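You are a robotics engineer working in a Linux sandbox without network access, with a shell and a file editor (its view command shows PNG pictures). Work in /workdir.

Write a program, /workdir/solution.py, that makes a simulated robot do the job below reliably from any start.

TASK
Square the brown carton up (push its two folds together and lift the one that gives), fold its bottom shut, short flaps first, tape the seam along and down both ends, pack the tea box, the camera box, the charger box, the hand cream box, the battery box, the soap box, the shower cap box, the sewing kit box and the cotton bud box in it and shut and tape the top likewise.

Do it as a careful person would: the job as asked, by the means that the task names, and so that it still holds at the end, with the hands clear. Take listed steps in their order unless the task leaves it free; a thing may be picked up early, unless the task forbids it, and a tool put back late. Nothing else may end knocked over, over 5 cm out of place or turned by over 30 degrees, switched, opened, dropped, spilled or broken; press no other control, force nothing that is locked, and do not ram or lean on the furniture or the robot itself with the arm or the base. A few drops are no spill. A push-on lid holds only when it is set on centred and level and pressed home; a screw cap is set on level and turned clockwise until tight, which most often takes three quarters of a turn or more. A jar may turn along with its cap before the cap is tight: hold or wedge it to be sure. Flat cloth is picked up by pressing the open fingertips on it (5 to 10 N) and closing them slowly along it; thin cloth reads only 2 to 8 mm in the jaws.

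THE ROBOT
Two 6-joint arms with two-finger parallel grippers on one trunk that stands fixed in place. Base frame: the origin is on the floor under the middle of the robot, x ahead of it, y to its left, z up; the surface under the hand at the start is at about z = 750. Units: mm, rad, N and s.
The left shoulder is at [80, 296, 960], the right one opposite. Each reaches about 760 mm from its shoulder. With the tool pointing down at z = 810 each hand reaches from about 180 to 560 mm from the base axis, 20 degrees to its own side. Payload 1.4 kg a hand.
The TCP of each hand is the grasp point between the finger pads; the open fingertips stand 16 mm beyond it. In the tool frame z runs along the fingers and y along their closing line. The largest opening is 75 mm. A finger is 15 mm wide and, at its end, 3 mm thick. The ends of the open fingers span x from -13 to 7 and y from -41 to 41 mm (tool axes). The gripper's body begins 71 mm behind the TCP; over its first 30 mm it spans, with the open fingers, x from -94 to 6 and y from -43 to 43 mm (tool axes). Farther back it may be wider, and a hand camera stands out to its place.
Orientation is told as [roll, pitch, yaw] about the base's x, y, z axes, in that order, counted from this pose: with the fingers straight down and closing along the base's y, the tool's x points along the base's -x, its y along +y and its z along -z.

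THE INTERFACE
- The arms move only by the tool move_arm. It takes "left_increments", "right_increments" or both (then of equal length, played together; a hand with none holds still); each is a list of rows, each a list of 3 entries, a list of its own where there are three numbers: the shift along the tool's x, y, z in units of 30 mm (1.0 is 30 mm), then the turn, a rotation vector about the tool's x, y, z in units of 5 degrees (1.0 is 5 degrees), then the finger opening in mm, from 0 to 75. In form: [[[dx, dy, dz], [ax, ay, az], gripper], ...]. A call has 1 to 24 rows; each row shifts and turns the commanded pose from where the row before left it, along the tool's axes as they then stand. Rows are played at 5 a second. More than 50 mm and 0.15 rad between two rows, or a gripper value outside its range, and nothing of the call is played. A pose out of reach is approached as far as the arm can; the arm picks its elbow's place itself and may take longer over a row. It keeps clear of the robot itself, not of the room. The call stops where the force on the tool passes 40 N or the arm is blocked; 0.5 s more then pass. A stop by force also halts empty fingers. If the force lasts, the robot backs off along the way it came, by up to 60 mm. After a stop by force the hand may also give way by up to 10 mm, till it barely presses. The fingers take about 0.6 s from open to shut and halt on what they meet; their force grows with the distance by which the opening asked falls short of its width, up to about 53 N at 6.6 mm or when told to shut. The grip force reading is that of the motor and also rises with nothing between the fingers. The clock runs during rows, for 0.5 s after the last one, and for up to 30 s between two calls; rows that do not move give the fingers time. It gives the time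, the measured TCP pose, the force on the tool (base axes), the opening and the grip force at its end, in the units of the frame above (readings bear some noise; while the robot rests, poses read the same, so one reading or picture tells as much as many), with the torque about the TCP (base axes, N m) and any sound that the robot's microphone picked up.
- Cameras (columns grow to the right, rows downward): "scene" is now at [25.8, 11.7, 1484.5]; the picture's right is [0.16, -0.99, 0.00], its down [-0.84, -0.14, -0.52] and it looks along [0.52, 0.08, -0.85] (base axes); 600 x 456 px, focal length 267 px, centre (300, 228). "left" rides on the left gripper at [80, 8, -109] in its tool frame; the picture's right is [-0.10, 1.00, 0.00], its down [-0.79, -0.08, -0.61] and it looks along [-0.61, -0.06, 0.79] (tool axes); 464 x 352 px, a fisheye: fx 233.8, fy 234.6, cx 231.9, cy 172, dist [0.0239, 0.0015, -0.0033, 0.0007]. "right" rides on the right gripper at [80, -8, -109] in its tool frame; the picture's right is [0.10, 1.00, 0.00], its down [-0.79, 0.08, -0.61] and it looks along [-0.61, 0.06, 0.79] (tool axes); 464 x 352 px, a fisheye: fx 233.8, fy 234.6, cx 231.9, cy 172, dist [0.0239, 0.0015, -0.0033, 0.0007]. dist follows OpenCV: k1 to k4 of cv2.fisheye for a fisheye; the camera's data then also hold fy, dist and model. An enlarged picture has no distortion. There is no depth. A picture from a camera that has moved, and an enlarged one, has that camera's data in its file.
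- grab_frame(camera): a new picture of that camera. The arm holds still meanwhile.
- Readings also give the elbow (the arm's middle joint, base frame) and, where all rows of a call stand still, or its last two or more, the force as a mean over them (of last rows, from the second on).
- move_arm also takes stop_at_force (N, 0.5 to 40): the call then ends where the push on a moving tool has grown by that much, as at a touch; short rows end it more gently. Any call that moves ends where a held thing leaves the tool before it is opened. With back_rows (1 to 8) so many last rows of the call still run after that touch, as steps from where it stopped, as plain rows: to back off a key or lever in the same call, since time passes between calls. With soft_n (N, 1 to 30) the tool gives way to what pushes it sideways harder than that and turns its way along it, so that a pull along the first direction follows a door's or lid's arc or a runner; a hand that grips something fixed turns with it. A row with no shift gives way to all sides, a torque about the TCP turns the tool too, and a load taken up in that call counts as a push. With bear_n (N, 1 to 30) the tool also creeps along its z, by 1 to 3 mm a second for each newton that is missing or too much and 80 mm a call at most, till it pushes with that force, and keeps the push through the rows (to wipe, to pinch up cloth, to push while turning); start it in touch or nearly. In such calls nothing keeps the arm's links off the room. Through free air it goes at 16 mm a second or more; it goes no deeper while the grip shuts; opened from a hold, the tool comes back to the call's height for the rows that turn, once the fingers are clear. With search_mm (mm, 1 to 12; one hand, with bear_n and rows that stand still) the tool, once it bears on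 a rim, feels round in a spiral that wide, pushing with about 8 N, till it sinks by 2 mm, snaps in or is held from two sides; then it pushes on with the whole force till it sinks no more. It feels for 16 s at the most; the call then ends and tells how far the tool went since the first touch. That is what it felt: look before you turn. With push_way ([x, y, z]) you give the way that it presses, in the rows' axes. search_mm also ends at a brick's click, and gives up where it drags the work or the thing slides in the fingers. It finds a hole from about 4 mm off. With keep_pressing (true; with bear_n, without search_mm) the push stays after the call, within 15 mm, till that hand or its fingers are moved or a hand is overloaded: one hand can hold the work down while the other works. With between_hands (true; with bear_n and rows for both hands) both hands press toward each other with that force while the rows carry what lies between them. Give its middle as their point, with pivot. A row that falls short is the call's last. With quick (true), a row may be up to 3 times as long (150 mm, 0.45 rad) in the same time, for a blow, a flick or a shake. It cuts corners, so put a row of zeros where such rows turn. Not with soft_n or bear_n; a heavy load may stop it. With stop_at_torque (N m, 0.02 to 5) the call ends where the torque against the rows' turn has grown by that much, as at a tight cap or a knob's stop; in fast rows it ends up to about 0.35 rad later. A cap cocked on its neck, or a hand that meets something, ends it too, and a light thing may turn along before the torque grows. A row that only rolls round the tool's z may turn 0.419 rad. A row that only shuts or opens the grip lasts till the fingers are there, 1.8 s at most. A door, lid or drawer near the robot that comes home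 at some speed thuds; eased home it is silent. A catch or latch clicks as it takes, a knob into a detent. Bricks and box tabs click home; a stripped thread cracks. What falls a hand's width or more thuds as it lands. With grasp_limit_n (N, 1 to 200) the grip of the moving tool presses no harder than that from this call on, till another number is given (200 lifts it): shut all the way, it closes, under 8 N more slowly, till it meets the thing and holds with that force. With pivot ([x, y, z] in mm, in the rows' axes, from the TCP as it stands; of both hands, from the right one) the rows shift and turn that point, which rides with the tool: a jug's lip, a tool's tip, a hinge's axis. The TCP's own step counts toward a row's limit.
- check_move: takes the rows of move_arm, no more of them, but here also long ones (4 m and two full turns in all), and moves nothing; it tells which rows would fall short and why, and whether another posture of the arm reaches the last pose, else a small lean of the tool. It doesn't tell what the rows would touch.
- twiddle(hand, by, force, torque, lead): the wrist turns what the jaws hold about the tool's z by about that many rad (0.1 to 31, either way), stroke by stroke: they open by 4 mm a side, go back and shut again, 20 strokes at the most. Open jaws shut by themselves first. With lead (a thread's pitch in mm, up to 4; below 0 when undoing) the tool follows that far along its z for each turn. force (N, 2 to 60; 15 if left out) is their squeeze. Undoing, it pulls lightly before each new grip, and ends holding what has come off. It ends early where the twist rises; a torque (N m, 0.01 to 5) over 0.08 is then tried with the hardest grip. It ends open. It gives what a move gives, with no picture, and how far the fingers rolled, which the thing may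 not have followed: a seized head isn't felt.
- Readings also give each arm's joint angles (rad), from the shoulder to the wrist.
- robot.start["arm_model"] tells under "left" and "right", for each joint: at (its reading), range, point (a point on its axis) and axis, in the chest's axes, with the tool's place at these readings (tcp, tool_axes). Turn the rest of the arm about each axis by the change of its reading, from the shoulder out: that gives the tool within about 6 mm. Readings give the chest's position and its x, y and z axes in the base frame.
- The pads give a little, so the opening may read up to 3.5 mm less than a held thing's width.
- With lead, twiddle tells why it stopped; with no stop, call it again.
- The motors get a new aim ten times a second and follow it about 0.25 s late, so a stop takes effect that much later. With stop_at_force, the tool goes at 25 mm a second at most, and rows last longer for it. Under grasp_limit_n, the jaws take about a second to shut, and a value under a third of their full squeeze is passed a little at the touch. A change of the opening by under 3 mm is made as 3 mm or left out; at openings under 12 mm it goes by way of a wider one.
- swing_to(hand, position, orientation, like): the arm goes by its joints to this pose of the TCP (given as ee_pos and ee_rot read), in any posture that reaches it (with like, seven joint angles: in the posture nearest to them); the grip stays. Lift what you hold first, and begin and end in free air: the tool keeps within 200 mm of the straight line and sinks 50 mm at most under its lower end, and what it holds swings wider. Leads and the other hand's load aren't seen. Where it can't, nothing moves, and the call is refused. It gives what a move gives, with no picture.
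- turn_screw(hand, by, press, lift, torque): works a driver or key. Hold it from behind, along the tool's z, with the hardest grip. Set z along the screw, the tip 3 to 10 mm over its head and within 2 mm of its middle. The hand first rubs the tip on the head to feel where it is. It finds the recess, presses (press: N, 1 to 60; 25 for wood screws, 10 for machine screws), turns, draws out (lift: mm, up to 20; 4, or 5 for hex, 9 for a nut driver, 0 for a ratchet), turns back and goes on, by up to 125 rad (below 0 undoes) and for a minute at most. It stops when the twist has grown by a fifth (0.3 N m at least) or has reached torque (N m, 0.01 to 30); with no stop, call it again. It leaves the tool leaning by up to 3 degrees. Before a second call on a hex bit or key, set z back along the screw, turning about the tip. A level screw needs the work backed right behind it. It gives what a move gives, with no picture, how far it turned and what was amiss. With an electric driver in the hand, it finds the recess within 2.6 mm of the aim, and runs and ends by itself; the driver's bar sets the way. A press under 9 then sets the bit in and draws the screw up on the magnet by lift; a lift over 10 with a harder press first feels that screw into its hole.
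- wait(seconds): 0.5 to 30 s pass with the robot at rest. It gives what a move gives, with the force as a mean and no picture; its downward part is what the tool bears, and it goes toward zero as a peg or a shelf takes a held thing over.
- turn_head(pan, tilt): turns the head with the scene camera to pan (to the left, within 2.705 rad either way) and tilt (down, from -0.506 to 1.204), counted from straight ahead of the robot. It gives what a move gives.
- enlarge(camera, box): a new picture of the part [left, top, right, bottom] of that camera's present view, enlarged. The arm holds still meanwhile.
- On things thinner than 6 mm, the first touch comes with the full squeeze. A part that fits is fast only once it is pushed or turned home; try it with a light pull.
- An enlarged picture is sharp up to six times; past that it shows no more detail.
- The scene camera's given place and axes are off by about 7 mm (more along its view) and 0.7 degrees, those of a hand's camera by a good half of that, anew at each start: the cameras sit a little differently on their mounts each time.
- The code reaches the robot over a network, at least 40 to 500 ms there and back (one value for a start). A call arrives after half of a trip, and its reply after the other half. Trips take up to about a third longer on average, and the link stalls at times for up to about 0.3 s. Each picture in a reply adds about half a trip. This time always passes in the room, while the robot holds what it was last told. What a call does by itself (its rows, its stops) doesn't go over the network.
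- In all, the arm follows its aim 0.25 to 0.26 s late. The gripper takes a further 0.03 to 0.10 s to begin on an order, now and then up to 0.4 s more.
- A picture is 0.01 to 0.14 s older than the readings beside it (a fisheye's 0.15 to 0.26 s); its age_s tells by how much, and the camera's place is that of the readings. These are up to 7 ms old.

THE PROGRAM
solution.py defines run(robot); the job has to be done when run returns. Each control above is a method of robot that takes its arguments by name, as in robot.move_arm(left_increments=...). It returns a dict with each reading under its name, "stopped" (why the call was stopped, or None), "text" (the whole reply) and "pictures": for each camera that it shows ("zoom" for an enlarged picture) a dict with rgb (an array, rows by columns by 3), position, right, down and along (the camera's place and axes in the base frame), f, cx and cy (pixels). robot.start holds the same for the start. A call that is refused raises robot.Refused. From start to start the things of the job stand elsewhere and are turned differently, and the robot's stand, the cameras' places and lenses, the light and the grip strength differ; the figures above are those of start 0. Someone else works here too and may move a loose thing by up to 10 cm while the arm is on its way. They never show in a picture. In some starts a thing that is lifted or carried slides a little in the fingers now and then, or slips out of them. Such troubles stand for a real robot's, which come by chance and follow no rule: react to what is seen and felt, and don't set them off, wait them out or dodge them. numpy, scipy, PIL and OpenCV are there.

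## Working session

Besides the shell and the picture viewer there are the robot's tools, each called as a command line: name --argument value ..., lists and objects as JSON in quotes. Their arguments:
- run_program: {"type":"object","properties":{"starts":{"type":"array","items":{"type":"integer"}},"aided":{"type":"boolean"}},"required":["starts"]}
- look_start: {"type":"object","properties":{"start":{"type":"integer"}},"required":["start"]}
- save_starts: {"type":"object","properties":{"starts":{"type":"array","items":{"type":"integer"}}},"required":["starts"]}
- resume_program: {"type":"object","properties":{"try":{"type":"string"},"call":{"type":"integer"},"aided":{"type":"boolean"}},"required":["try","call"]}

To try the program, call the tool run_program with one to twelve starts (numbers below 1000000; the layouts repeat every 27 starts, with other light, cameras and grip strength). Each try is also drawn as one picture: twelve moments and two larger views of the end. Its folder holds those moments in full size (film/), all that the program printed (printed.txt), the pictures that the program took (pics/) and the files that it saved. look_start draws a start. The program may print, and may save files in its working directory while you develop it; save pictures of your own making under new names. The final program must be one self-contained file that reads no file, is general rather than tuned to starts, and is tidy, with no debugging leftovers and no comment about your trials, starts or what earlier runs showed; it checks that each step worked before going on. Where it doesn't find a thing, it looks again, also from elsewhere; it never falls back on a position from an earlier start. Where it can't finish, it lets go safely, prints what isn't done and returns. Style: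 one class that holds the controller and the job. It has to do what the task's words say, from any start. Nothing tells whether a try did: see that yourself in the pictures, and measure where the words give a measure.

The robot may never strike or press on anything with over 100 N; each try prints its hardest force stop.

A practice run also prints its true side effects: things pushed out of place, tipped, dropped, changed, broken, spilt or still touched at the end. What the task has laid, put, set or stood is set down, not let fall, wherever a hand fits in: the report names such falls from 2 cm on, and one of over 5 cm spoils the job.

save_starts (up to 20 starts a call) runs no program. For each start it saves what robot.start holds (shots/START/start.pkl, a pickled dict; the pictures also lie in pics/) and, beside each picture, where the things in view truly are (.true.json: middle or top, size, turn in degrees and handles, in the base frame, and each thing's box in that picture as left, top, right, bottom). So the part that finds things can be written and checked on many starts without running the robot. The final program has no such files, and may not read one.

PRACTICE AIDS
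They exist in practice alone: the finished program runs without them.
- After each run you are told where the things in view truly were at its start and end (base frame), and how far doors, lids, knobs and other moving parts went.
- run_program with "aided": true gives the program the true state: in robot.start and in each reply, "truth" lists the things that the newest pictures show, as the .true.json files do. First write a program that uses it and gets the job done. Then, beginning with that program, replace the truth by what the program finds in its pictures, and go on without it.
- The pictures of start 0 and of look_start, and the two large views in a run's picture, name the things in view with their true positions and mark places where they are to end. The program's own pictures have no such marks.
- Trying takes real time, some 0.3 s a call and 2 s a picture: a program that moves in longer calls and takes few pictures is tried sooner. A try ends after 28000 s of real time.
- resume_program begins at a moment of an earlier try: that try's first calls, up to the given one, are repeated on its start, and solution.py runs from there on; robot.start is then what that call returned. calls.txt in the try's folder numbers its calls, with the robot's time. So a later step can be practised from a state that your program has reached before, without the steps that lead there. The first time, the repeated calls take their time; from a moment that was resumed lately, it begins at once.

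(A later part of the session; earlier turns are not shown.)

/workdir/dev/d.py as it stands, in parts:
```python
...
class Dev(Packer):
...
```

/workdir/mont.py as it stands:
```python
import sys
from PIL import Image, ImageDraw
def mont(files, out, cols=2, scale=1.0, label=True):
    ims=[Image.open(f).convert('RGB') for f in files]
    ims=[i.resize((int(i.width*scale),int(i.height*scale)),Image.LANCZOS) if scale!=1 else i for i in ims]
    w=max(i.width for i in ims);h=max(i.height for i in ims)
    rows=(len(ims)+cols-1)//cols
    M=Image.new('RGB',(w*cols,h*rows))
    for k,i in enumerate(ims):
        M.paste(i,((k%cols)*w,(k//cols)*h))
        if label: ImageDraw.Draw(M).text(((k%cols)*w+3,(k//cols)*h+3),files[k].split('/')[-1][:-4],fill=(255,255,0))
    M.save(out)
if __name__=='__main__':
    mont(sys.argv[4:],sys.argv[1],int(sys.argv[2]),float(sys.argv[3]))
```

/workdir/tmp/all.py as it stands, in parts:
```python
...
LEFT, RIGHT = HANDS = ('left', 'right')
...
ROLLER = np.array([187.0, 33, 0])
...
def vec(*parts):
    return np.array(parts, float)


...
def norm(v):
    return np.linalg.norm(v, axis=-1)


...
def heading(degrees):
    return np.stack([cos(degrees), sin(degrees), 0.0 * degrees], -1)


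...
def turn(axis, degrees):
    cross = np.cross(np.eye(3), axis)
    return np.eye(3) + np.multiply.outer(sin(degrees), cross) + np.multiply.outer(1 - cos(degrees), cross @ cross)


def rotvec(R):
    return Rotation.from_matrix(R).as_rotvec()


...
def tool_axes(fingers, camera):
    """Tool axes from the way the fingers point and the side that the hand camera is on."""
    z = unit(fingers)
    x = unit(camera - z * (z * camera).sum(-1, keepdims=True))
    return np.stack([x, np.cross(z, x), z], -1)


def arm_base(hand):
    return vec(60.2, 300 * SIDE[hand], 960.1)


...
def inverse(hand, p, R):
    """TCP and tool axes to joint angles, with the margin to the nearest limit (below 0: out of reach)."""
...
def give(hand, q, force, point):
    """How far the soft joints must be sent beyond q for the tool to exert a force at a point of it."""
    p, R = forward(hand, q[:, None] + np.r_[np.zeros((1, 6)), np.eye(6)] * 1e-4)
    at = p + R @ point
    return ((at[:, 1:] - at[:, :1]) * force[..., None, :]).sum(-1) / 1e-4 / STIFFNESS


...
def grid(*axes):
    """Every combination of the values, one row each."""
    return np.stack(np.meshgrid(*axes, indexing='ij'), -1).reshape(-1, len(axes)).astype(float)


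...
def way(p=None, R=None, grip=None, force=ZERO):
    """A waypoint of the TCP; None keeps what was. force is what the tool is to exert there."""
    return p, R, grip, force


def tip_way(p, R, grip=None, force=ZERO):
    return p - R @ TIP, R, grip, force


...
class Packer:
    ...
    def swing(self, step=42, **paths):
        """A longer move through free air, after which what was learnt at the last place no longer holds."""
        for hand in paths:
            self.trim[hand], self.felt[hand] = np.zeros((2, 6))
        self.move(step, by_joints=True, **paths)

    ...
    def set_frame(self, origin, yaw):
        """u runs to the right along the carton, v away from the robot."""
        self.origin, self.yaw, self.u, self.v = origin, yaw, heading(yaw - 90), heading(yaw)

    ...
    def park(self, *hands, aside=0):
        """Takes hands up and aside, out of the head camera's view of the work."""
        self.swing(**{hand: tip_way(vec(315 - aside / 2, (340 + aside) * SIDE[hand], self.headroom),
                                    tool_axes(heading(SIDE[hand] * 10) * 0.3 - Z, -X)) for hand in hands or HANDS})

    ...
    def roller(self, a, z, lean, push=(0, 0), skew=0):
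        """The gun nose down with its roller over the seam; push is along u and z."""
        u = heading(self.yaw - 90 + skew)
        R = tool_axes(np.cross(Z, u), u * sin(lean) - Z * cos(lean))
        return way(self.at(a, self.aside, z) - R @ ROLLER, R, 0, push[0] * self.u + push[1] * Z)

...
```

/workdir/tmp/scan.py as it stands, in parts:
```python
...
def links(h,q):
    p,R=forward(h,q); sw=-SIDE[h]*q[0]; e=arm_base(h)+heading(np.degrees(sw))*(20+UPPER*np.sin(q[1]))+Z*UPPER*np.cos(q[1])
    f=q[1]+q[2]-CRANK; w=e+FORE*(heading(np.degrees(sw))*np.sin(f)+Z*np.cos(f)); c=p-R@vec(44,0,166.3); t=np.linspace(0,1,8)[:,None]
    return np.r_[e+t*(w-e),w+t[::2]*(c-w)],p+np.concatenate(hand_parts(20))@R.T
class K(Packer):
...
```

```bash
cd /workdir && cat dev/d.py dev/e1.py dev/e2.py dev/mk.sh lg.sh; cat dev/off.py; ls dev tmp | head -150
```

```text
import sys, pickle, glob, time, os
np.set_printoptions(precision=1,suppress=True,linewidth=200)
class Dev(Packer):
    def __init__(s,robot,resume=None,old=None):
        s.T={}; s.n=0; s.cam=None
        Packer.__init__(s,robot)
        s.note(robot.start)
        if resume=='auto':
            import pickle
            key=(round(robot.start['t'],1),tuple(robot.start['left_ee_pos']),tuple(robot.start['right_ee_pos'])); resume=None
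            if 'DRY' in globals(): f=DRYCK
            else: f=max((f for f in glob.glob(f'/workdir/runs/1*/ck_*_*.pkl')+glob.glob(f'/workdir/runs/2*/ck_*_*.pkl') if abs(float(f[:-4].split('_')[-1])-key[0])<2 and np.allclose(pickle.load(open(f,'rb'))['key'],key[1]+key[2],atol=2)),key=os.path.getmtime)
            s.__dict__.update(pickle.load(open(f,'rb'))); s.tr=0; s.n0=s.n
        if resume:
            s.__dict__.update(pickle.load(open(glob.glob(f'/workdir/runs/{resume[0]:03d}_*{resume[2] if len(resume)>2 else ""}/ck_{resume[1]}.pkl')[0],'rb')))
        if old:
            cmd,grip,mem,s.n,s.T=pickle.load(open(glob.glob(f'/workdir/runs/{old[0]:03d}_*/ck_{old[1]}.pkl')[0],'rb')); s.cam=mem.get('cam')
            s.sent={h:tuple(cmd[h][:2]) for h in HANDS}; s.want={h:way(*cmd[h][:2],grip[h]) for h in HANDS}
    def note(s,r):
        for t in r.get('truth') or []: s.T[t['name']]=t
        if r.get('pictures'): s.lasttruth=r.get('truth') or []
        if 'scene' in r.get('pictures',{}): s.cam={k:v for k,v in r['pictures']['scene'].items() if k!='rgb'}
    def call(s,c,**a):
        r=Packer.call(s,c,**a); s.n+=1; s.note(r)
        if r.get('stopped'): print('STOP',s.n,r['stopped'][:110])
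        for l in r['text'].split('\n'):
            if not l.startswith(('t:','left_','right_','chest','head pan','heard','left joints','right joints','stopped','stops so')) and c=='move_arm' and l.strip(): print('TEXT',s.n,l[:200])
        return r
    def ck(s,tag=''):
        s.key=(*s.reading['left_ee_pos'],*s.reading['right_ee_pos']); s.stage=tag
        pickle.dump({k:v for k,v in s.__dict__.items() if k not in('robot','reading','last')},open(f'ck_{s.n}_{round(s.reading["t"],1)}.pkl','wb')); print('--ck',s.n,tag,'t',s.reading['t'])
    def view_of(s,c,pic):
        v=Packer.view_of(s,c,pic); s.last=(c,pic,v.position,v.axes,np.packbits(v.clear>0)); return v
    def keep(s,kind,*a): pickle.dump((s.last,getattr(s,'table_tint',None),a),open(f'v_{s.n:04d}_{kind}.pkl','wb'))
    def report(s,g,box,seen,score):
        t=s.T.get(g.name+' box'); s.keep('box',g,box,seen,t)
        print(f"{s.n} {g.name[:5]} {g.hand[0]} {'grasp' if g.width else 'pull'} c={g.cost:.0f} pitch={np.degrees(np.arcsin(-g.R[2,2])):.0f} at={box.centre.round()} d={(seen.centre-box.centre).round()},{seen.yaw-box.yaw:.0f} sc={score:.1f}",t and f"true={(seen.centre-t['centre']).round()},{wrap(seen.yaw-t['yaw'],180):.0f} tilt={t.get('tilt')}")
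    def report_carton(s,st,x,f,a,o):
        out=''; tr=None
        if s.reading.get('truth') or s.T:
            s.T={t['name']:t for t in s.lasttruth}|{k:v for k,v in s.T.items() if 'carton' not in k}
            if any('carton' in k for k in s.T):
                oo,R,sh,n=s.tcarton(); c=oo+R@vec(85*cos(sh),0,86*sin(sh)); ax=R[:,2]@(Z if st[0] else heading(f[3]))
                tr=(c,bearing(R[:,0])+90,sh if ax>0 else 180-sh); out=f'err={(f[:2]-c[:2]).round()} {f[3]-tr[1]:.1f} sh{f[4]-tr[2]:.0f}'
        s.keep('carton',st,x,f,tr); print(f'{s.n} carton',*f[[0,1,3,4,5,6,7,8] if sum(abs(f[5:]))>2 else [0,1,3,4]].round().astype(int),f'in={a:.2f} ar={o:.2f}',out,end=''); s.ang2()
    def calibrate(s,sv):
        print('sightings',[len(sv[h][0]) for h in HANDS],[bool(sv[h][1].any()) for h in HANDS]); Packer.calibrate(s,sv)
        print('cal',*[np.degrees(s.offset[h]) for h in HANDS],*s.mount.values())
        if s.T: print('world',np.mean([b.centre-s.T[n+' box']['centre'] for n,b in s.boxes.items() if n+' box' in s.T],0))
    def brief(s,h=None):
        if h:
            e=s.pose(h)[0]-s.want[h][0]
            if norm(e)>3.5: print('    err',sys._getframe(1).f_code.co_name,e.round(),'op',s.opening(h))
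            return
        for h in HANDS:
            p,R=s.pose(h); c,C=s.want[h][:2]; d=p+R@s.contact[h]-s.origin; e=p+R@s.contact[h]-c-C@s.contact[h]; A=np.c_[s.u,s.v,Z]
            if abs(d@s.u)<260: print(f'{h[0]} tip={(d@A).round()} err={(e@A).round()} op={s.opening(h)}',end=' ')
        print()
    def show(s,*hs,tag=''):
        for h in hs or HANDS:
            p,R=s.pose(h); c,C=s.want[h][:2]
            print(f"{tag} {h[0]} p={p} err={p-c} {np.degrees(rotvec(R@C.T))} F={s.reading[h+'_wrist_force']} op={s.opening(h)}")
    def pic(s,c='scene'): return s.call('grab_frame',camera=c)['pictures'][c]
    def zo(s,P,w=130):
        from vis import proj
        if s.cam is None: s.pic()
        u=np.clip(proj(s.cam,P),[w,w*.76],[600-w,456-w*.76]); s.T={k:v for k,v in s.T.items() if 'carton' not in k}
        s.call('enlarge',camera='scene',box=[int(b) for b in(u[0]-w,u[1]-w*.76,u[0]+w,u[1]+w*.76)]); s.ang()
    def ang(s):
        print('   ',{''.join(w[0] for w in n.replace('brown carton ','').replace('back','Back').split()):round(t['now']) for n,t in sorted(s.T.items()) if 'now' in t}, [s.T['brown carton'][k] for k in('centre','yaw','tilt')] if 'brown carton' in s.T else None,[x[7:] for x in s.sounds]); s.sounds=[]

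    # ---- truth in place of vision
    def fresh(s,P=None,w=150):
        s.T={k:v for k,v in s.T.items() if 'carton' not in k}
        if P is None: s.pic()
        else:
            from vis import proj
            if s.cam is None: s.pic()
            u=np.clip(proj(s.cam,P),[w,w*.76],[600-w,456-w*.76]); s.call('enlarge',camera='scene',box=[int(b) for b in(u[0]-w,u[1]-w*.76,u[0]+w,u[1]+w*.76)])
    def tcarton(s):
        """front wall centre, axes (u, toward top flaps, inward), shear"""
        T={k.replace('brown carton','').strip():t for k,t in s.T.items() if 'carton' in k}
        def res(x):
            R=Rotation.from_rotvec(x[3:6]).as_matrix(); t=vec(cos(x[6]*50),0,sin(x[6]*50)); A=vec(-120,0,2); B=vec(120,0,2); n=vec(t[2],0,-t[0])
            W={'front':ZERO,'right':B+85*t+1.8*n,'left':A+85*t-1.8*n,'back':(A+B)/2+170*t+vec(0,0,1.8+6*cos(x[6]*50)**8)}; out=[]; w=lambda p:x[:3]*100+R@p
            for k,e in T.items():
                p=k.split()
                if k=='': out.append(w(ZERO)-e['centre'])
                elif k=='inside': out.append(w(vec(0,-45,86))-e['top'])
                elif p[1]=='wall':
                    out+=[w(W[p[0]])-e['centre'],.7*(w({'right':B,'left':A+170*t,'back':B+170*t}[p[0]])-e['pivot'])]
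                else: out.append(w(W[p[0]]+Y*(1 if p[1]=='top' else -1)*(46.6 if p[0] in('left','right') else 51))-e['pivot'])
                if 'axis' in e:
                    d={'wall':Y,'front':X,'back':X,'left':t,'right':t}['wall' if p[1]=='wall' else p[0]]; out.append(60*np.cross(R@d,e['axis']))
                if 'yaw' in e: out.append([60*sin(bearing(R[:,0])-e['yaw'])])
                if k.endswith('wall') and 'now' in e: out.append([3*(x[6]*50-(180-e['now'] if p[0]=='back' else e['now']))])
            return np.concatenate(out)
        best=min((least_squares(res,np.r_[4.5,-1,8.5,rotvec(turn(Z,-90)@turn(X,-a)),b]) for a,b in((0,.04),(0,1.5),(90,1.7),(180,1.8),(270,1.8))),key=lambda r:r.cost); x=best.x
        return x[:3]*100,Rotation.from_rotvec(x[3:6]).as_matrix(),x[6]*50,len(T)
    def where(s,P=None,w=150,tag=''):
        s.fresh(P,w); o,R,sh,n=s.tcarton(); c=o+R@vec(85*cos(sh),0,86*sin(sh))
        print(f'  {tag} mid=%d,%d,%d'%tuple(c),f'y{bearing(R[:,0])+90:.0f} phi{np.degrees(np.arctan2(-R[2,1],R[2,2]))%360:.0f} r{np.degrees(R[2,0]):.0f} sh{sh:.0f}',end=''); s.ang2(); return o,R,sh,c
    def ang2(s):
        print('',*[''.join(w[0] for w in n.replace('brown carton ','').replace('back','Back').split()[:2])+str(round(t['now'])) for n,t in sorted(s.T.items()) if 'now' in t and 'flap' in n and abs(t['now'])>3],*[x[7:] for x in s.sounds]); s.sounds=[]
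    def report_gun(s,p,yaw,m):
        t={t['name']:t for t in s.lasttruth}.get('blue tape gun') if getattr(s,'lasttruth',0) else None
        s.keep('gun',[p+ring(r,np.arange(0,361,10))@turn(Z,-yaw) for r in(37.5,55)]+[p+np.array([[-108,-11,15],[12,-11,15],[12,11,15],[-108,11,15],[-108,-11,15]])@turn(Z,-yaw)])
        print(s.n,'gun',p[:2].round(),round(yaw),f'm={m:.2f}',t and f"err={(p-t['handles'][0]-48*heading(t['yaw']))[:2].round()} {yaw-t['yaw']:.0f} tilt={t['tilt']}")
    def note_(s,tag):
        if getattr(s,'quiet',0): return
        o=s.where(s.origin if s.origin[2]>800 else None,130,tag=f'{s.n} {tag}')
        if s.origin[2]>800 and tag!='turning' and norm((o[3]-s.origin)[:2])>45: raise RuntimeError('carton moved')
    def troller(s):
        s.T.pop('blue tape gun',0); s.pic(); s.T.get('blue tape gun') or s.pic('right')
        if 'blue tape gun' not in s.T: return
        t=s.T['blue tape gun']; d=vec(*t['centre'])-t['handles'][0]
        p,R=s.pose(RIGHT); n=unit(R[:,2]-unit(d)*(unit(d)@R[:,2])); e=unit(d); f=np.cross(n,e)
        ang=np.degrees(np.arctan2(17.7,93.7)); a=e*cos(ang)+f*sin(ang); b=e*sin(ang)-f*cos(ang)
        r=vec(*t['centre'])+141*a-50*b; A=np.c_[s.u,s.v,Z]
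        print('  roller true',(r-s.origin)@A,'read',(p+R@ROLLER-s.origin)@A); return r,p+R@ROLLER
    def see_roller(s):
        r,q=s.troller(); s.aside=s.aside+q-r; s.pic('left')
    def force(s,h):
        q=inverse(h,*s.read_pose(h))[0]; d=inverse(h,*s.sent[h])[0]-q
        J=np.stack([give(h,q[None],e[None],s.contact[h])[0] for e in np.eye(3)],1)
        F=np.linalg.lstsq(J/LAG[:,None],d/LAG,rcond=None)[0]; A=np.c_[s.u,s.v,Z]
        print('   ',h[0],'defl',np.degrees(d),'F',F@A,'read',vec(*s.reading[h+'_wrist_force'])@A)
    def trace(s,on=True,pics=()):
        """print the tips after every move"""
        s.tr=on
    def move(s,*a,**k):
        Packer.move(s,*a,**k)
        if getattr(s,'tr',0):
            f=sys._getframe(1)
            if f.f_code.co_name=='swing': f=f.f_back
            A=np.c_[s.u,s.v,Z]; o=f'{s.n} {f.f_code.co_name[:9]}'
            for h in HANDS:
                if h in k:
                    p,R=s.pose(h); c,C=s.want[h][:2]; d=p+R@s.contact[h]-s.origin; e=p+R@s.contact[h]-c-C@s.contact[h]
                    o+=' %s %d,%d,%d e%d,%d,%d F%d,%d,%d o%.0f'%(h[0].upper(),*(d@A).round(),*(e@A).round(),*(vec(*s.reading[h+'_wrist_force'])@A).round(),s.opening(h))
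            print(o,*[x[7:] for x in s.sounds]); s.sounds=[]
            if s.tr==2: s.where(s.origin,130)

def stages(robot,steps,stop=None,trace=(),quiet=()):
    """runs the named steps, from the checkpoint that this try was resumed at"""
    s=Dev(robot,'auto' if robot.start['t']>0 or 'DRYCK' in globals() else None); names=[n for n,_ in steps]
    for n,f in steps[names.index(s.stage)+1 if hasattr(s,'stage') else 0:]:
        s.tr=((n in trace)+2*(n+'!' in trace))*('DRY' not in globals()); s.quiet=n in quiet; f(s); s.ck(n)
        if n==stop: break
WORK=vec(462,-115,TABLE)
def lying(s):
    for h in HANDS: s.limit_grip(h,200)
    Dev.moved=1; s.open_carton()
def stand(s): s.length=270; s.stand_up(WORK-(12,12,0),8); s.adjust(WORK,11,(0,0,0,0))
def tape(s): s.take_gun(); s.tape(); s.put_gun()
STEPS=[('stock',Dev.take_stock),('gun',Dev.set_gun_aside),('cleared',Dev.clear_work_area),('lying',lying),('stand',stand),('creased',Dev.crease_short_flaps),
 ('short',Dev.fold_short_flaps),('long',Dev.fold_long_flaps),('taped',tape)]
def run(robot): stages(robot,STEPS,'taped',trace=('taped',),quiet=('stand',))
def run(robot):
    s=Dev(robot,'auto'); s.headroom=1065; roller=s.roller; s.aside=0
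    s.see_standing((90,)*4,1); s.take_gun()
    s.swing(right=roller(240, 60, 12)); s.move(right=roller(165, 30, 12)); s.settle(RIGHT); s.troller()
    s.pic('left'); s.pic('right'); s.zoom(s.at(165,0,60),120)
    s.move(right=roller(100, 35, 12)); s.pic('left'); s.zoom(s.at(100,0,60),120)
    s.move(right=roller(140, 35, -15)); s.zoom(s.at(140,0,60),120)
#!/bin/sh
# loader for development runs: the program is the given files, run in order
cat > /workdir/solution.py <<EOT
import sys, traceback
sys.path.insert(0, '/workdir/dev')
_log = open('log.txt', 'w', buffering=1)
import types
sys.modules['exp'] = types.ModuleType('exp'); _G = sys.modules['exp'].__dict__
for _f in "$*".split():
    _src = open('/workdir/' + _f).read()
    open('src_' + _f.split('/')[-1], 'w').write(_src)
    exec(compile(_src, _f, 'exec'), _G)
def run(robot):
    out = sys.stdout
    sys.stdout = _log
    try:
        _G['run'](robot)
    except Exception:
        traceback.print_exc(file=_log); print(traceback.format_exc()[-120:], file=out)
    sys.stdout = out
EOT
#!/bin/sh
# lg.sh [from stage] [grep -v pattern] [max lines]: logs of the last run, after the named checkpoint
cd /workdir; n=$(ls runs | tail -1 | cut -d_ -f1)
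for d in runs/${RUN:-$n}_*; do echo "== $d"; (if [ -n "$1" ] && grep -q "^--ck.* $1 " $d/log.txt; then sed -n "/^--ck.* $1 /,\$p" $d/log.txt; else cat $d/log.txt; fi) | grep -v "^  File\|^    .*[(~^]\|^Traceback\|${2:-zzzz}" | cut -c1-150 | tail -${3:-70}; done
import sys,os,json,glob,pickle,time,types,numpy as np
sys.path.insert(0,'/workdir/dev'); os.chdir('/workdir'); os.system('cat src/*.py > tmp/all.py')
sys.modules['exp']=types.ModuleType('exp'); exec(compile(open('tmp/all.py').read(),'tmp/all.py','exec'),sys.modules['exp'].__dict__)
from exp import *
np.set_printoptions(precision=1,suppress=True,linewidth=200)
def kept(f):
    (c,pic,pos,axes,clear),tint,a=pickle.load(open(glob.glob(f)[0],'rb')); v=make_view(pic); h,w=v.clear.shape
    return v._replace(position=pos,axes=axes,clear=np.unpackbits(clear)[:h*w].reshape(h,w).astype(np.float32)),pic['rgb'].copy(),tint,a
def poly(im,v,l,col): cv2.polylines(im,[(np.clip(project(v,l),-2000,2000)*16).astype(np.int32)],False,col,1,cv2.LINE_AA,4)
def drawbox(im,v,b,col=(0,255,0)):
    for e in EDGES:
        e=e.copy(); k=np.flatnonzero(e[3].round(3)==0)[0]; e[:,k]/=.8; poly(im,v,b.centre+(e*b.half)@turn(Z,-b.yaw),col)
def drawc(im,v,x,st,col=(0,255,0)):
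    P=carton_panels(x[None],st)[0]; L=SEGMENTS@P.reshape(48,3)
    for l in L[unhidden(v.position,L,P).all(1)]: poly(im,v,l,col)
def tile(ims,c=3,S=1):
    ims=[cv2.resize(i,(int(600*S),int(456*S))) for i in ims]; ims+=[ims[0]*0]*(-len(ims)%c); cv2.imwrite('tmp/a.png',np.vstack([np.hstack(ims[i:i+c]) for i in range(0,len(ims),c)])[...,::-1])
def showv(fs,c=3,S=.8):
    ims=[]
    for f in fs:
        v,im,tt,a=kept(f); k=glob.glob(f)[0]; im[v.clear<1]=im[v.clear<1]*.7+[40,0,0]
        if k.endswith('box.pkl'):
            drawbox(im,v,a[2])
            if a[3]: drawbox(im,v,Block(vec(*a[3]['centre']),a[3]['yaw'],a[1].half),(255,0,255))
        elif k.endswith('carton.pkl'): drawc(im,v,a[2],a[0])
        elif k.endswith('gun.pkl'):
            for l in a[0]: poly(im,v,l,(0,255,0))
        cv2.putText(im,k.split('/')[-2][4:]+k.split('/')[-1][1:6],(3,15),0,.5,(255,255,0)); ims.append(im)
    tile(ims,c,S)
if __name__=='__main__': showv([f'runs/{sys.argv[1]}*{a.split(":")[0]}/v_{int(a.split(":")[1]):04d}_*' for a in sys.argv[2:]])
dev:
__pycache__
base.py
body.py
d.py
drystub.py
e1.py
e2.py
ed.py
geo.py
gun.py
ik.py
kin.py
mk.sh
off.py
sq.py
vis.py

tmp:
a.png
all.py
an.py
an2.py
b.png
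c1.py
c2.py
dry
f1.py
g1.py
g2.py
g3.py
lay.py
map.py
obs.pkl
plan.py
q.py
r.py
s1.py
s2.py
scan.py
t.py
t10.py
t11.py
t2.py
t3.py
t4.py
t5.py
t6.py
t7.py
t8.py
t9.py
top.py
v1.py
v2.py
v3.py
v4.py
v5.py
v6.py
v7.py
v8.py
v9.py
```

```bash
cd /workdir && ls runs/108_start2 runs/108_start2/pics | tail -40; cat runs/108_start2/log.txt; python3 mont.py tmp/a.png 2 1 runs/108_start2/pics/390_zoom.png runs/108_start2/pics/393_zoom.png
```

```text
runs/108_start2:
calls.txt
film
film.png
log.txt
pics
printed.txt
solution.py
src_all.py
src_d.py
src_e2.py
v_0324_carton.pkl
v_0328_gun.pkl

runs/108_start2/pics:
372_zoom.json
372_zoom.png
376_right.json
376_right.png
387_scene.json
387_scene.png
388_left.json
388_left.png
389_right.json
389_right.png
390_zoom.json
390_zoom.png
392_left.json
392_left.png
393_zoom.json
393_zoom.png
395_zoom.json
395_zoom.png
324 carton 438 -206 1 88 90 90 90 90 in=0.95 ar=0.00 err=[-3.  0.] 0.3 sh-0 Bb90 fb88 lb90 rb90
328 gun [ 354. -646.] 21 m=0.38 err=[-4. -5.] 1 tilt=0
  roller true [167.1   9.9  31.8] read [166.    1.7  30.1]
```

View /workdir/tmp/a.png

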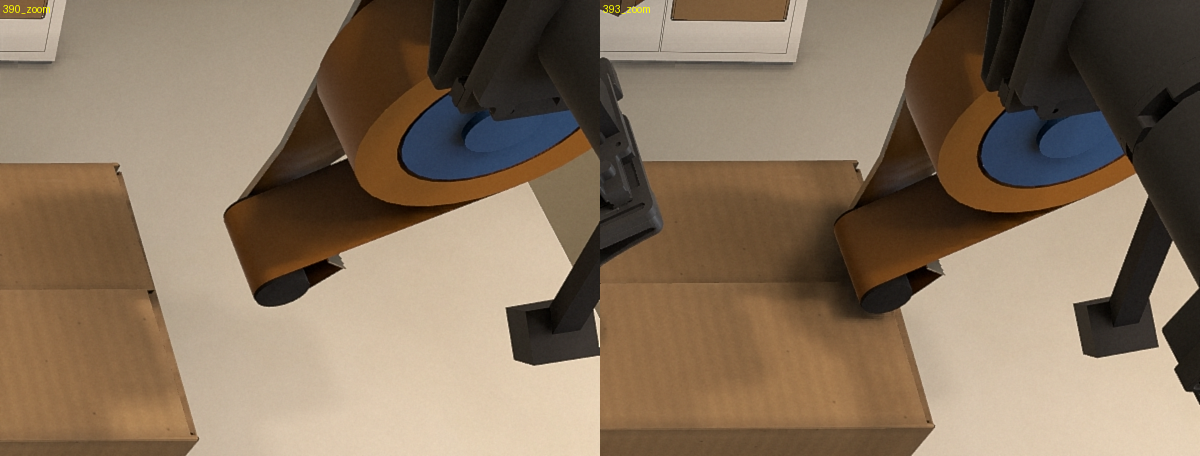

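```bash
cd /workdir && cat tmp/scan.py; cat dry.py; cat dev/drystub.py; cat dev/ed.py
```

```text
exec(open('dev/off.py').read().split('if __name__')[0]); import geo
def links(h,q):
    p,R=forward(h,q); sw=-SIDE[h]*q[0]; e=arm_base(h)+heading(np.degrees(sw))*(20+UPPER*np.sin(q[1]))+Z*UPPER*np.cos(q[1])
    f=q[1]+q[2]-CRANK; w=e+FORE*(heading(np.degrees(sw))*np.sin(f)+Z*np.cos(f)); c=p-R@vec(44,0,166.3); t=np.linspace(0,1,8)[:,None]
    return np.r_[e+t*(w-e),w+t[::2]*(c-w)],p+np.concatenate(hand_parts(20))@R.T
class K(Packer):
    def __init__(s,o,yaw):
        s.set_frame(o,yaw); s.want={h:way(vec(310,340*SIDE[h],1040),tool_axes(heading(SIDE[h]*10)*.3-Z,-X),0) for h in HANDS}
        s.trim={};s.felt={};s.contact={};s.load={}; s.reset(); s.folds=np.zeros(4); s.shear=90; s.upright=o[2]<900; s.sounds=[]; s.headroom=1065
    def reset(s): s.m={h:9 for h in HANDS}; s.d=999
    @staticmethod
    def leg(hand,a,b,count,by):
        try: return Packer.leg(hand,a,b,count,by)
        except RuntimeError: K.bad=hand; return np.linspace(inverse(hand,*a[:2])[0],inverse(hand,*b[:2])[0],count+1)
    def move(s,step=30,by_joints=False,**k):
        k={h:v for h,v in k.items() if h in HANDS}; W={h:s.filled(h,v) for h,v in k.items()}
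        for i in range(1,max(map(len,W.values()))):
            for h in W: s.want[h]=W[h][min(i,len(W[h])-1)]; s.m[h]=min(s.m[h],inverse(h,*s.want[h][:2])[1])
            (a,ap),(b,bp)=[links(h,inverse(h,*s.want[h][:2])[0]) for h in HANDS]
            if s.contact.get(RIGHT) is ROLLER:
                p,R=s.want[RIGHT][:2]; bp=np.r_[bp,p+np.r_[grid(range(-108,20,20),(-11,11),(-16,16)),grid((40,82,124),(-70,-25,20),(-25,28))]@R.T]
            D=lambda a,b:norm(a[:,None]-b).min(); s.d=min(s.d,D(a,b)-80,D(a,bp)-40,D(ap,b)-40,D(ap,bp))
    def __getattr__(s,n):
        if n in('note_','troller'): return lambda *a,**k:None
        raise AttributeError(n)
    see_standing=settle=feel=check=lambda *a,**k:None
    pinches=holds_gun=lambda *a:True
if __name__=='__main__':
  for z in (932.6,848.6):
    print('z',z)
    for x,y in ((410,-105),(440,-60),(440,-105),(440,-150),(470,-60),(470,-105),(500,-80)):
        o=''
        for yaw in (12,20,28,36):
            k=K(vec(x,y,z),yaw); w=k.bar(-52,-8); c=geo.clear(k,w,0,99,[(n+p,'*') for n in'lrfb' for p in('flap','wall') if n+p!='fflap']).split(':')[-1]
            c2=geo.clear(k,w,0,99,[(n+p,'*') for n in'lrfb' for p in('flap','wall') if n+p!='bflap'],b=43).split(':')[-1]
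            k.want[RIGHT]=w; k.fold_long_flaps(); o+=f' | {c:>2},{c2:>2} L{100*k.m[LEFT]:3.0f} d{k.d:3.0f}'; k.reset(); k.contact[RIGHT]=ROLLER; k.tape(); o+=f' T{100*k.m[LEFT]:3.0f},{100*k.m[RIGHT]:3.0f} d{k.d:3.0f}'
        print(x,y,o)
"""kinematic dry run of the loader's files (no physics): finds unreachable poses"""
import sys,os,re,pickle,json,glob,types,numpy as np
sys.path.insert(0,'/workdir/dev'); os.makedirs('/workdir/tmp/dry',exist_ok=True); os.chdir('/workdir/tmp/dry')
sys.modules['exp']=types.ModuleType('exp'); G=sys.modules['exp'].__dict__
os.system('cd /workdir; cat src/*.py > tmp/all.py')
for f in re.search(r'in "(.*)"\.split',open('/workdir/solution.py').read()).group(1).split(): exec(compile(open('/workdir/'+f).read(),f,'exec'),G)
from exp import *
S=int(sys.argv[1]) if len(sys.argv)>1 else 1; G['DRY']=True
T={t['name']:t for f in glob.glob(f'/workdir/shots/{S}/pics/*.true.json') for t in json.load(open(f))['things']}
FLAT=[(375,-38,12),(470,-60,0),(500,-131,7),(456,-123,-12),(325,-192,-43),(520,-110,0),(481,-19,15),(377,15,-3),(442,-74,-10),(420,-10,0),(524,-111,-17),(410,-70,4),(389,-138,-5),(466,-101,4)][S]
class R:
    start=pickle.load(open(f'/workdir/shots/{S}/start.pkl','rb'))
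    def __getattr__(s,n): return lambda **k: dict(s.start,stopped=None,text='',truth=[],pictures=dict(s.start['pictures'],zoom=s.start['pictures']['scene']))
D=Dev; rp=D.read_pose; D.read_pose=lambda s,h: s.sent[h] if hasattr(s,'sent') else rp(s,h)
ps=D.pose; D.pose=lambda s,h: s.want[h][:2] if hasattr(s,'want') else ps(s,h)
D.show=D.ang=D.ang2=D.ck=D.settle=D.where=D.note_=D.see_roller=D.touch=D.troller=D.calibrate=D.report=D.report_carton=D.report_gun=D.brief=D.check=lambda *a,**k:None
D.holds=D.pinches=lambda *a:True
D.find_boxes=lambda s,names:{n:s.boxes.get(n) or Block(vec(*T[n+' box']['centre']),T[n+' box']['yaw'],vec(*BOXES[n])/2) for n in names if n+' box' in T}
G['fit_box']=lambda v,b,*a:(b._replace(centre=v.position+(b.centre-v.position)/RANGE),2)
def lk(s,c):
    v=make_view(R.start['pictures'][c])
    if c=='scene': return v
    p,Q=s.pose(c); return v._replace(position=p+Q@[80,0,-109])
D.look=lk; D.zoom=lambda s,*a:s.look('scene')
D.sightings=lambda s,v:{}
def fc(v,b,st,x,sp):
    x=x.copy()
    if st==(True,False) and x[4]<5 and not hasattr(D,'moved'): x[:2]=vec(*FLAT[:2])+85*heading(FLAT[2]-90)[:2]; x[3]=FLAT[2]
    return x,1,0
G['fit_carton']=fc
pu=D.pull
def pull(s,g):
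    pu(s,g); b=s.boxes[g.name]; o=(b.centre-arm_base(g.hand))*(1,1,0); s.boxes[g.name]=b._replace(centre=b.centre-unit(o)*np.clip(norm(o)-650,35,70))
D.pull=pull
D.report=lambda s,g,*a:print(f"{g.name[:3]}:{g.hand[0]}{'' if g.width else 'P'}{g.cost:.0f}",end=' ')
if os.path.exists('/workdir/dev/drystub.py'): exec(open('/workdir/dev/drystub.py').read())
pl=D.play; seen=set()
def say(*a):
    if a[:3] not in seen: seen.add(a[:3]); print(' ',*a)
def caller():
    f=sys._getframe(2)
    while f.f_code.co_name in('move','swing','loose_way','g','park','rise','<dictcomp>','<listcomp>'): f=f.f_back
    return f.f_code.co_name,f.f_lineno
def play(s,rows,*a,**k):
    for h in rows:
        q=np.array([r[0] for r in rows[h]]); p,R=forward(h,q); m=inverse(h,p,R)[1]; c=p+R@[88,0,-118]
        if m.min()<.02: say('tight',*caller(),h,round(m.min(),2),p[m.argmin()].round(),np.degrees(q[m.argmin()]).round())
        b=(c[:,0]<182)&(c[:,2]<900)
        if b.any(): say('body',*caller(),h,c[b][0].round())
        f=sys._getframe(1); names=[]
        while f: names.append(f.f_code.co_name); f=f.f_back
        if getattr(s,'model',None) is not None:
            import geo
            P=carton_panels(s.model[0][None],s.model[1])[0]; hp=geo.hand_points(rows[h][-1][1]); worst=(99,)
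            sw=-SIDE[h]*np.degrees(q[:,0]); e=arm_base(h)+heading(sw)*(20+UPPER*np.sin(q[:,1:2]))+Z*UPPER*np.cos(q[:,1:2]); fo=q[:,1:2]+q[:,2:3]-CRANK; w=e+FORE*(heading(sw)*np.sin(fo)+Z*np.cos(fo))
            parts={n:p[:,None]+v[::3]@R.transpose(0,2,1) for n,v in hp.items() if 'swing' in names or n not in('tip','finger')}; parts['fore']=np.stack([e+t*(w-e) for t in np.linspace(0,1,9)],1)
            for n,v in parts.items():
                for i,pan in enumerate(P):
                    d=geo.dist(v.reshape(-1,3),(pan[0],pan[1]-pan[0],pan[3]-pan[0]))-35*(n=='fore')
                    worst=min(worst,(round(d),n,'lrfb'[i//3]+('wall','flap','end')[i%3]))
            if worst[0]<(14 if 'swing' in names else 5): say('near',*caller(),h,*worst)
    return pl(s,rows,*a,**k)
D.play=play
wr=within_reach
def wr2(h,P,R,*a,**k):
    Q=wr(h,P,R,*a,**k); d=np.degrees(rotvec(R.T@Q))
    if np.linalg.norm(d)>13: say('lean',*caller(),h,d.round())
    return Q
G['within_reach']=wr2
run(R()); print('dry ok')
GUN={0:(457,-390,3),1:(395,-482,2),2:(495,-535,19),3:(423,-468,-17),5:(425,-492,5),6:(472,-444,9),7:(377,-342,-19)}.get(S,(FLAT[0]-40,FLAT[1]-400,0))
_sg=D.see_gun
def sg(s,side):
    g=s.gun or (vec(*GUN[:2],780)+48*heading(GUN[2]),GUN[2]); G['find_gun']=lambda v:(*g,1); _sg(s,side)
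D.see_gun=sg; D.holds_gun=lambda s:True
_fc=G['fit_carton']
def fc2(v,b,st,x,sp):
    x,i,a=_fc(v,b,st,x,sp)
    if st==(True,False) and 20<x[4]<60: x[4]=72; x[1]+=20
    return x,i,a
G['fit_carton']=fc2

_sf=D.set_frame; _sc=D.see_carton
def sc(s,st,g,sp):
    _sc(s,st,g,sp); o=s.origin+(85*cos(s.shear)*s.u if st[0] else 0); s.model=[vec(*o[:2],TABLE,s.yaw,s.shear,*s.folds),st]
D.see_carton=sc
def wrapm(name,before=None,after=None):
    f=getattr(D,name,None)
    def g(s,*a,**k):
        if before: before(s,*a,**k)
        r=f(s,*a,**k)
        if after: after(s,*a,**k)
        return r
    if f: setattr(D,name,g)
def none(s,*a,**k): s.model=None
for n in('square_up','stand_up','lay_down','drag'): wrapm(n,none)
def nt(s,tag):
    F={'right':{6:90},'left':{5:90},'back 43':{8:37},'back 76':{8:76},'back flat':{8:90},'front':{7:45}}.get(tag,{})
    for i,v in F.items() if s.model else (): s.model[0][i]=v
D.note_=nt
def shut(s,*a): s.model[0][5:]=90
wrapm('take_gun',shut)
def sub(f,a,b,n=1):
    f='/workdir/'+f; s=open(f).read(); assert a in s,(f,a); open(f,'w').write(s.replace(a,b) if n==0 else s.replace(a,b,n))
def method(f,name,text):
    """replace a function or method (up to the next def/section at its indent)"""
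    import re
    f='/workdir/'+f; s=open(f).read(); m=re.search(r'^( *)(@staticmethod\n *)?def '+name+r'\(',s,re.M); assert m,(f,name); ind=m[1]
    e=re.search(r'\n\n+(?= {0,%d}\S)'%len(ind),s[m.end():]); 
    pos=m.end()
    while e and len(re.match(r' *',s[pos+e.end():])[0])>len(ind): pos+=e.end(); e=re.search(r'\n\n+(?= {0,%d}\S)'%len(ind),s[pos:])
    end=pos+e.start() if e else len(s.rstrip('\n'))
    text=text.strip('\n'); open(f,'w').write(s[:m.start()]+text+s[end:] if text else s[:m.start()]+s[end:].lstrip('\n'))
```

```bash
cd /workdir && RUN=107 ./lg.sh long "settle\|grasp_gun\|see_gun" 75 | sed -n '/start7/,$p'
```

```text
== runs/107_start7
--ck 201 long t 361.8
205 gun [ 409. -597.] 29 m=0.66 None
208 take_gun R 431,-30,49 e1,-2,-2 F7,2,-3 o22
210 tape R 243,-2,68 e3,4,8 F5,2,-2 o22
211 tape R 167,-2,28 e2,4,8 F3,3,-1 o22
  roller true [159.    0.   18.5] read [166.5  -5.4  20.6]
215 tape R 160,-10,-67 e0,-4,-5 F1,0,-1 o22
216 tape R 134,-9,-66 e0,-3,-4 F7,2,-4 o22
217 tape R 134,-9,-59 e0,-3,-4 F5,1,-7 o22
218 tape R 134,-9,-51 e0,-3,-3 F5,1,-7 o22
219 tape R 134,-9,-46 e0,-3,-5 F4,-1,-8 o22
220 tape R 134,-9,-39 e0,-3,-5 F5,0,-8 o22 rip
221 tape R 134,-9,-30 e0,-3,-3 F5,0,-8 o22
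222 tape R 134,-9,-23 e0,-3,-3 F5,0,-7 o22 rip
223 tape R 134,-9,-17 e0,-3,-4 F4,1,-7 o22
224 tape R 134,-10,-11 e0,-4,-5 F6,0,-7 o22
225 tape R 118,-6,19 e6,0,0 F1,1,6 o22 rip
226 tape R 118,-7,19 e13,-1,0 F3,2,4 o22
227 tape R 118,-8,19 e20,-2,0 F5,2,4 o22
228 tape R 117,-9,19 e26,-3,0 F5,1,3 o22
229 tape R 107,-8,20 e23,-2,1 F3,3,4 o22
230 tape R 87,-6,20 e10,0,1 F3,3,5 o22 rip
231 tape R 80,-6,20 e10,0,1 F3,2,5 o22
232 tape R 48,-5,21 e8,1,2 F1,1,6 o22 rip
  232 top mid=409,-138,886 y28 phi90 r-0 sh88 Bb90 fb90 lb90 rb90
234 tape L -200,31,69 e0,1,-1 F4,1,2 o53
235 tape L -108,83,69 e1,2,-1 F-4,-6,-3 o0
236 tape L -79,65,25 e-1,1,0 F-1,0,2 o0
237 tape L -77,66,14 e1,2,7 F-2,1,21 o0
239 tape R -103,-5,21 e7,1,2 F2,-1,2 o22 rip, rip, rip rip
  239 far edge mid=408,-139,886 y28 phi90 r-0 sh88 Bb90 fb90 lb90 rb90
  roller true [-104.     1.5   19.3] read [-102.9   -5.5   20.6]
242 tape R -136,-3,-6 e0,3,2 F-9,2,-3 o22 rip
243 tape R -136,-2,-15 e0,4,0 F-5,-2,-1 o22
244 tape R -136,-2,-20 e0,4,2 F-6,-1,1 o22 snap
245 tape R -136,1,-20 e0,7,9 F-5,-1,-1 o22
246 tape R -136,3,-20 e0,9,16 F-4,-2,3 o22
247 tape R -136,6,-20 e0,12,23 F-5,-1,4 o22
248 tape R -137,9,-20 e-1,15,30 F-5,-2,6 o22
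249 tape R -137,12,-20 e-1,18,37 F-6,-1,6 o22
250 tape R -136,15,-20 e0,21,44 F-7,-3,9 o22
  250 down mid=413,-137,886 y28 phi90 r-0 sh88 Bb90 fb90 lb90 rb90
  roller true [-143.2   26.6  -20.7] read [-136.3   15.2  -20.4]
253 tape R -148,-6,-59 e9,0,-3 F2,-2,-4 o22
254 tape L -99,77,51 e2,0,-4 F0,-1,-3 o0
255 park L -471,136,133 e0,-2,0 F2,3,3 o0
256 tape R -164,-3,71 e1,3,1 F0,0,-8 o22
259 put_gun R 417,-30,51 e-1,-1,1 F-8,-3,-8 o22
260 put_gun R 418,-30,-100 e-2,-1,3 F1,0,-2 o22
261 release_g R 423,-28,-140 e3,1,9 F1,1,-1 o22
262 release_g R 390,-216,-122 e-3,1,-3 F5,2,-1 o60
263 release_g R 391,-215,-42 e-2,2,-2 F-3,0,-3 o60
--ck 263 taped t 464.4
```

```bash
cd /workdir && cat dev/body.py | head -30; cat > tmp/an3.py <<'E'
exec(open("tmp/scan.py").read().split("\nif __name__")[0])
GUNP=np.r_[grid(range(-108,20,16),(-12,12),(-16,16)),np.concatenate([vec(82,-25,z)+55*heading(np.arange(0,360,30)) for z in(-25,28)])]
def rp(k,skew):
    out=[]
    for a,z,lean,sk in ((-50,19,30,skew/2),(-85,19,45,skew*.8),(-110,19,55,skew),(-146,18,58,skew),(-136,-25,58,skew),(-136,-52,53,skew),(-155,-48,53,skew)):
        p,R=k.roller(a,z,lean,skew=sk)[:2]; q,m=inverse(RIGHT,p,R); b,bp=links(RIGHT,q); out.append((m,b,bp,p+GUNP@R.T))
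    return min(o[0] for o in out),np.concatenate([o[1] for o in out]),np.concatenate([o[2] for o in out]),np.concatenate([o[3] for o in out])
D=lambda a,b:norm(a[:,None]-b).min()
def anc(k,P,a,b,az,lean,roll):
    R=tool_axes(heading(az)*sin(lean)-Z*cos(lean),-Z)@turn(Z,roll); p=k.at(a,b,7)-R@TIP; q,m=inverse(LEFT,p,R)
    if m<.03: return -99,m,0,0
    A,Ap=links(LEFT,q); A=np.r_[A,np.linspace(arm_base(LEFT),A[0],7)]
    d=min(D(A,P[1])-80,D(A,P[2])-40,D(Ap,P[1])-40,D(Ap,P[2]),D(A,P[3])-40,D(Ap,P[3]))
    loc=(Ap-k.origin)@np.c_[k.u,k.v,Z]; over=(abs(loc[:,0])<128)&(abs(loc[:,1])<94)&(norm(loc-(a,b,7))>35); c=loc[over,2].min()-7 if over.any() else 99
    ex=give(LEFT,q[None],-17*Z[None],TIP)[0]; m2=np.minimum(q+ex-LOW,HIGH-q-ex).min()
    return d,min(m,m2),c,0
if __name__=='__main__':
  for z in (932.6,):
   for x,y,yaw in ((409,-138,28),(415,-143,36),(440,-150,30),(460,-150,28),(460,-150,36),(440,-190,28),(480,-190,28),(500,-120,36)):
    k=K(vec(x,y,z),yaw); k.aside=0
    for skew in (0,10):
        P=rp(k,skew); res=[]
        for a,b,az,lean,roll in grid((-90,-60,-30),(55,68),(-70,-85,-100),(45,60,72),(-75,-50,-25,0)):
            d,m,c,_=anc(k,P,a,b,az,lean,roll)
            if m>.0 and c>8: res.append((round(d),a,b,az,lean,roll))
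        print((x,y,yaw),'skew',skew,'mR %.2f'%P[0],'minx %d %d'%(P[2][:,0].min(),P[3][:,0].min()),'now %d'%anc(k,P,-78,64,-90,60,-50)[0],[tuple(map(int,r)) for r in sorted(res)[-2:]])
E
time python3 tmp/an3.py
```

```text
def handpts(o=0):
    S=[]
    for sg in(-1,1):
        S+=[(0,sg*(o/2+1),13,4),(-5,sg*(o/2+3),0,9),(-14,sg*(o/2+5),-18,15),(-8,sg*(o/2+8),-40,15),(-40,sg*(o/2+6),-40,17)]
        S+=[(x,sg*25,-69,19) for x in(-12,-45,-79)]
    S+=[(-44,0,-105,32),(-44,0,-135,34),(20,0,-122,10),(50,0,-122,10),(88,0,-118,18),(-44,0,-170,40),(5,0,-175,40),(-88,0,-175,38)]
    return np.array(S,float)
GUN=np.array([(187,-33,z,13) for z in(-14,14)]+[(175,-6,0,6),(150,-25,12,20),(150,-25,-12,20)]+[(79+30*np.cos(a),29.5+30*np.sin(a),z,25) for a in np.arange(6)*np.pi/3 for z in(-4,4)]+[(x,0,0,16) for x in(-30,-60,-92)],float)
GUN[:,1]*=-1
def spheres(h,p,R,o=0,gun=False):
    q,m=ik(h,p,R); sg=1 if h=='left' else -1
    az=-sg*q[0]; r=V(np.cos(az),np.sin(az),0); e=q[1]+q[2]-A2
    S0=V(60.2,300*sg,960.1)+20*r; E=S0+L1*(r*np.sin(q[1])+Z*np.cos(q[1])); W=E+L2*(r*np.sin(e)+Z*np.cos(e))
    f=q[1]+q[2]; d=r*np.sin(f)+Z*np.cos(f); E2=W-245*d
    A=[np.r_[S0+(E-S0)*t,45] for t in np.linspace(0,1,6)]+[np.r_[E2+(W-E2)*t,45-10*t] for t in np.linspace(0,1,7)]
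    Hd=handpts(o)
    if gun: Hd=np.r_[Hd,GUN]
    return np.r_[np.array(A),np.c_[p+Hd[:,:3]@R.T,Hd[:,3]]]
def gap(A,Bb): return (np.linalg.norm(A[:,None,:3]-Bb[None,:,:3],axis=2)-A[:,None,3]-Bb[None,:,3]).min()
(409, -138, 28) skew 0 mR 0.57 minx 23 214 now -13 [(-7, -90, 68, -100, 72, -25), (-7, -90, 68, -85, 45, -75)]
(409, -138, 28) skew 10 mR 0.53 minx 4 180 now 11 [(19, -90, 68, -100, 72, -25), (20, -90, 68, -100, 72, 0)]
(415, -143, 36) skew 0 mR 0.52 minx -4 175 now 20 [(28, -90, 68, -100, 72, -50), (28, -90, 68, -100, 72, -25)]
(415, -143, 36) skew 10 mR 0.43 minx -15 146 now 39 [(53, -60, 68, -100, 72, -75), (54, -90, 68, -100, 72, -75)]
(440, -150, 30) skew 0 mR 0.55 minx 45 233 now -14 [(-6, -90, 68, -100, 72, -25), (-6, -90, 68, -85, 72, -50)]
(440, -150, 30) skew 10 mR 0.52 minx 28 201 now 13 [(25, -90, 68, -85, 72, -50), (26, -90, 68, -100, 72, -75)]
(460, -150, 28) skew 0 mR 0.57 minx 74 265 now -27 [(-16, -90, 68, -100, 60, -75), (-12, -90, 68, -100, 72, -75)]
(460, -150, 28) skew 10 mR 0.53 minx 55 231 now -3 [(9, -90, 68, -85, 72, -50), (11, -90, 68, -100, 72, -75)]
(460, -150, 36) skew 0 mR 0.52 minx 40 220 now 5 [(16, -60, 68, -100, 72, -75), (17, -90, 68, -100, 72, 0)]
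(460, -150, 36) skew 10 mR 0.44 minx 29 191 now 39 [(51, -90, 68, -100, 72, -50), (54, -90, 68, -100, 72, -75)]
(440, -190, 28) skew 0 mR 0.53 minx 54 245 now -13 [(0, -60, 68, -100, 72, -75), (1, -90, 68, -100, 72, -75)]
(440, -190, 28) skew 10 mR 0.45 minx 35 211 now 18 [(32, -90, 68, -100, 72, -50), (33, -90, 68, -100, 72, -75)]
(480, -190, 28) skew 0 mR 0.54 minx 94 285 now -21 [(-5, -90, 68, -100, 72, -50), (-3, -90, 68, -100, 72, -75)]
(480, -190, 28) skew 10 mR 0.51 minx 75 251 now 6 [(26, -90, 68, -100, 72, -50), (28, -90, 68, -100, 72, -75)]
(500, -120, 36) skew 0 mR 0.56 minx 80 260 now -20 [(-3, -90, 68, -100, 72, -50), (-1, -90, 68, -100, 72, -75)]
(500, -120, 36) skew 10 mR 0.53 minx 69 231 now 11 [(30, -90, 68, -100, 72, -50), (34, -90, 68, -100, 72, -75)]
real	0m10.606s
user	0m9.034s
sys	0m1.374s
```

```bash
cd /workdir && ls runs/107_start7/film; python3 mont.py tmp/a.png 2 0.8 $(ls runs/107_start7/film/* | tail -4 | head -4)
```

```text
00_0s.png
01_22s.png
02_51s.png
03_75s.png
04_101s.png
05_129s.png
06_172s.png
07_220s.png
08_277s.png
09_343s.png
10_410s.png
11_465s.png
```

View /workdir/tmp/a.png

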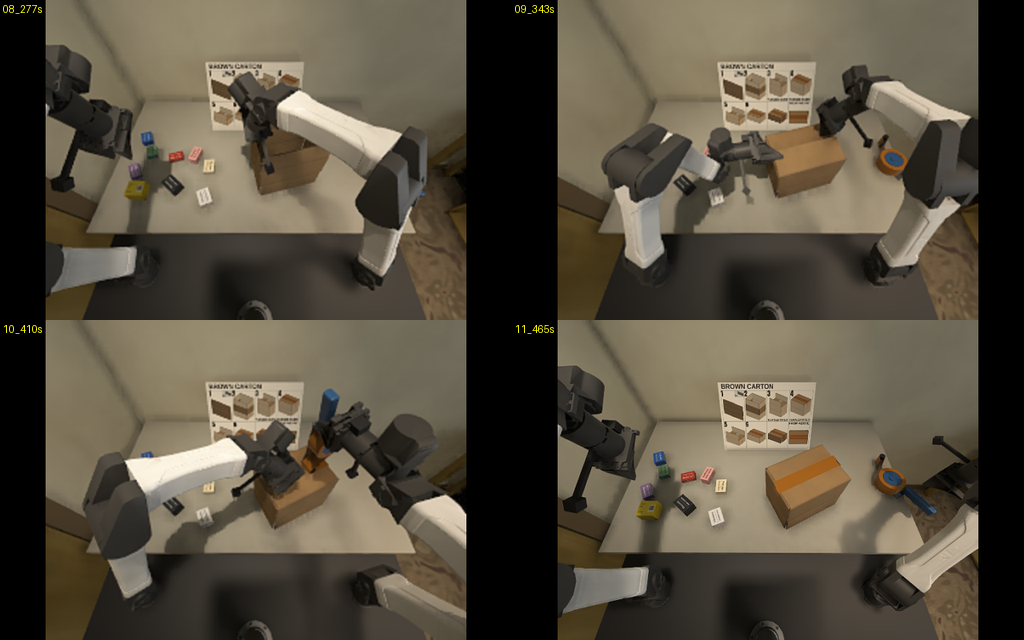

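```bash
cd /workdir && cat > dev/e2.py <<'E'
def run(robot):
    s=Dev(robot); s.park(LEFT)
    def chk(h,ways):
        rows=[]; p,R=s.sent[h]
        for w in ways:
            rows.append([(R.T@(w[0]-p)/30).tolist(),(np.degrees(rotvec(R.T@w[1]))/5).tolist(),0]); p,R=w[:2]
        return robot.check_move(**{h+'_increments':rows})['text']
    R=tool_axes(-Z,-Y)
    s.swing(right=tip_way(vec(120,-20,960),R,0))
    print(chk(RIGHT,[tip_way(vec(120,-20,z),R) for z in range(900,808,-4)])[:500])
    R=tool_axes(-Z,-Y+.0*X)
    print(chk(RIGHT,[tip_way(vec(260,-20,960),R)]+[tip_way(vec(x,-20,820),R) for x in range(200,130,-4)])[:500])
    s.aside=0; s.set_frame(vec(480,-60,848.6),30); s.swing(right=s.roller(0,60,20))
    for x,y,yaw in ((425,-25,38),(460,-60,36),(490,-60,36),(520,-60,36),(490,-120,34),(460,-120,34)):
        s.set_frame(vec(x,y,848.6),yaw)
        for tau in (0,10,18):
            W=[]
            for a,z,lean in ((-110,19,55),(-146,18,58),(-136,-10,58),(-136,-25,58),(-136,-35,56),(-136,-45,54),(-136,-55,53)):
                p,R=s.roller(a,z,lean,skew=10)[:2]; c=p+R@ROLLER; Q=turn(heading(yaw-80),-tau); W.append(way(c+Q@(p-c),Q@R))
            t=chk(RIGHT,W); print(x,y,yaw,tau,'%.2f'%min(inverse(RIGHT,*w[:2])[1] for w in W),t[:150].replace('\n',' '))
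E
dev/mk.sh tmp/all.py dev/d.py dev/e2.py; cat src/*.py > tmp/all.py
```

```text
(no output)
```

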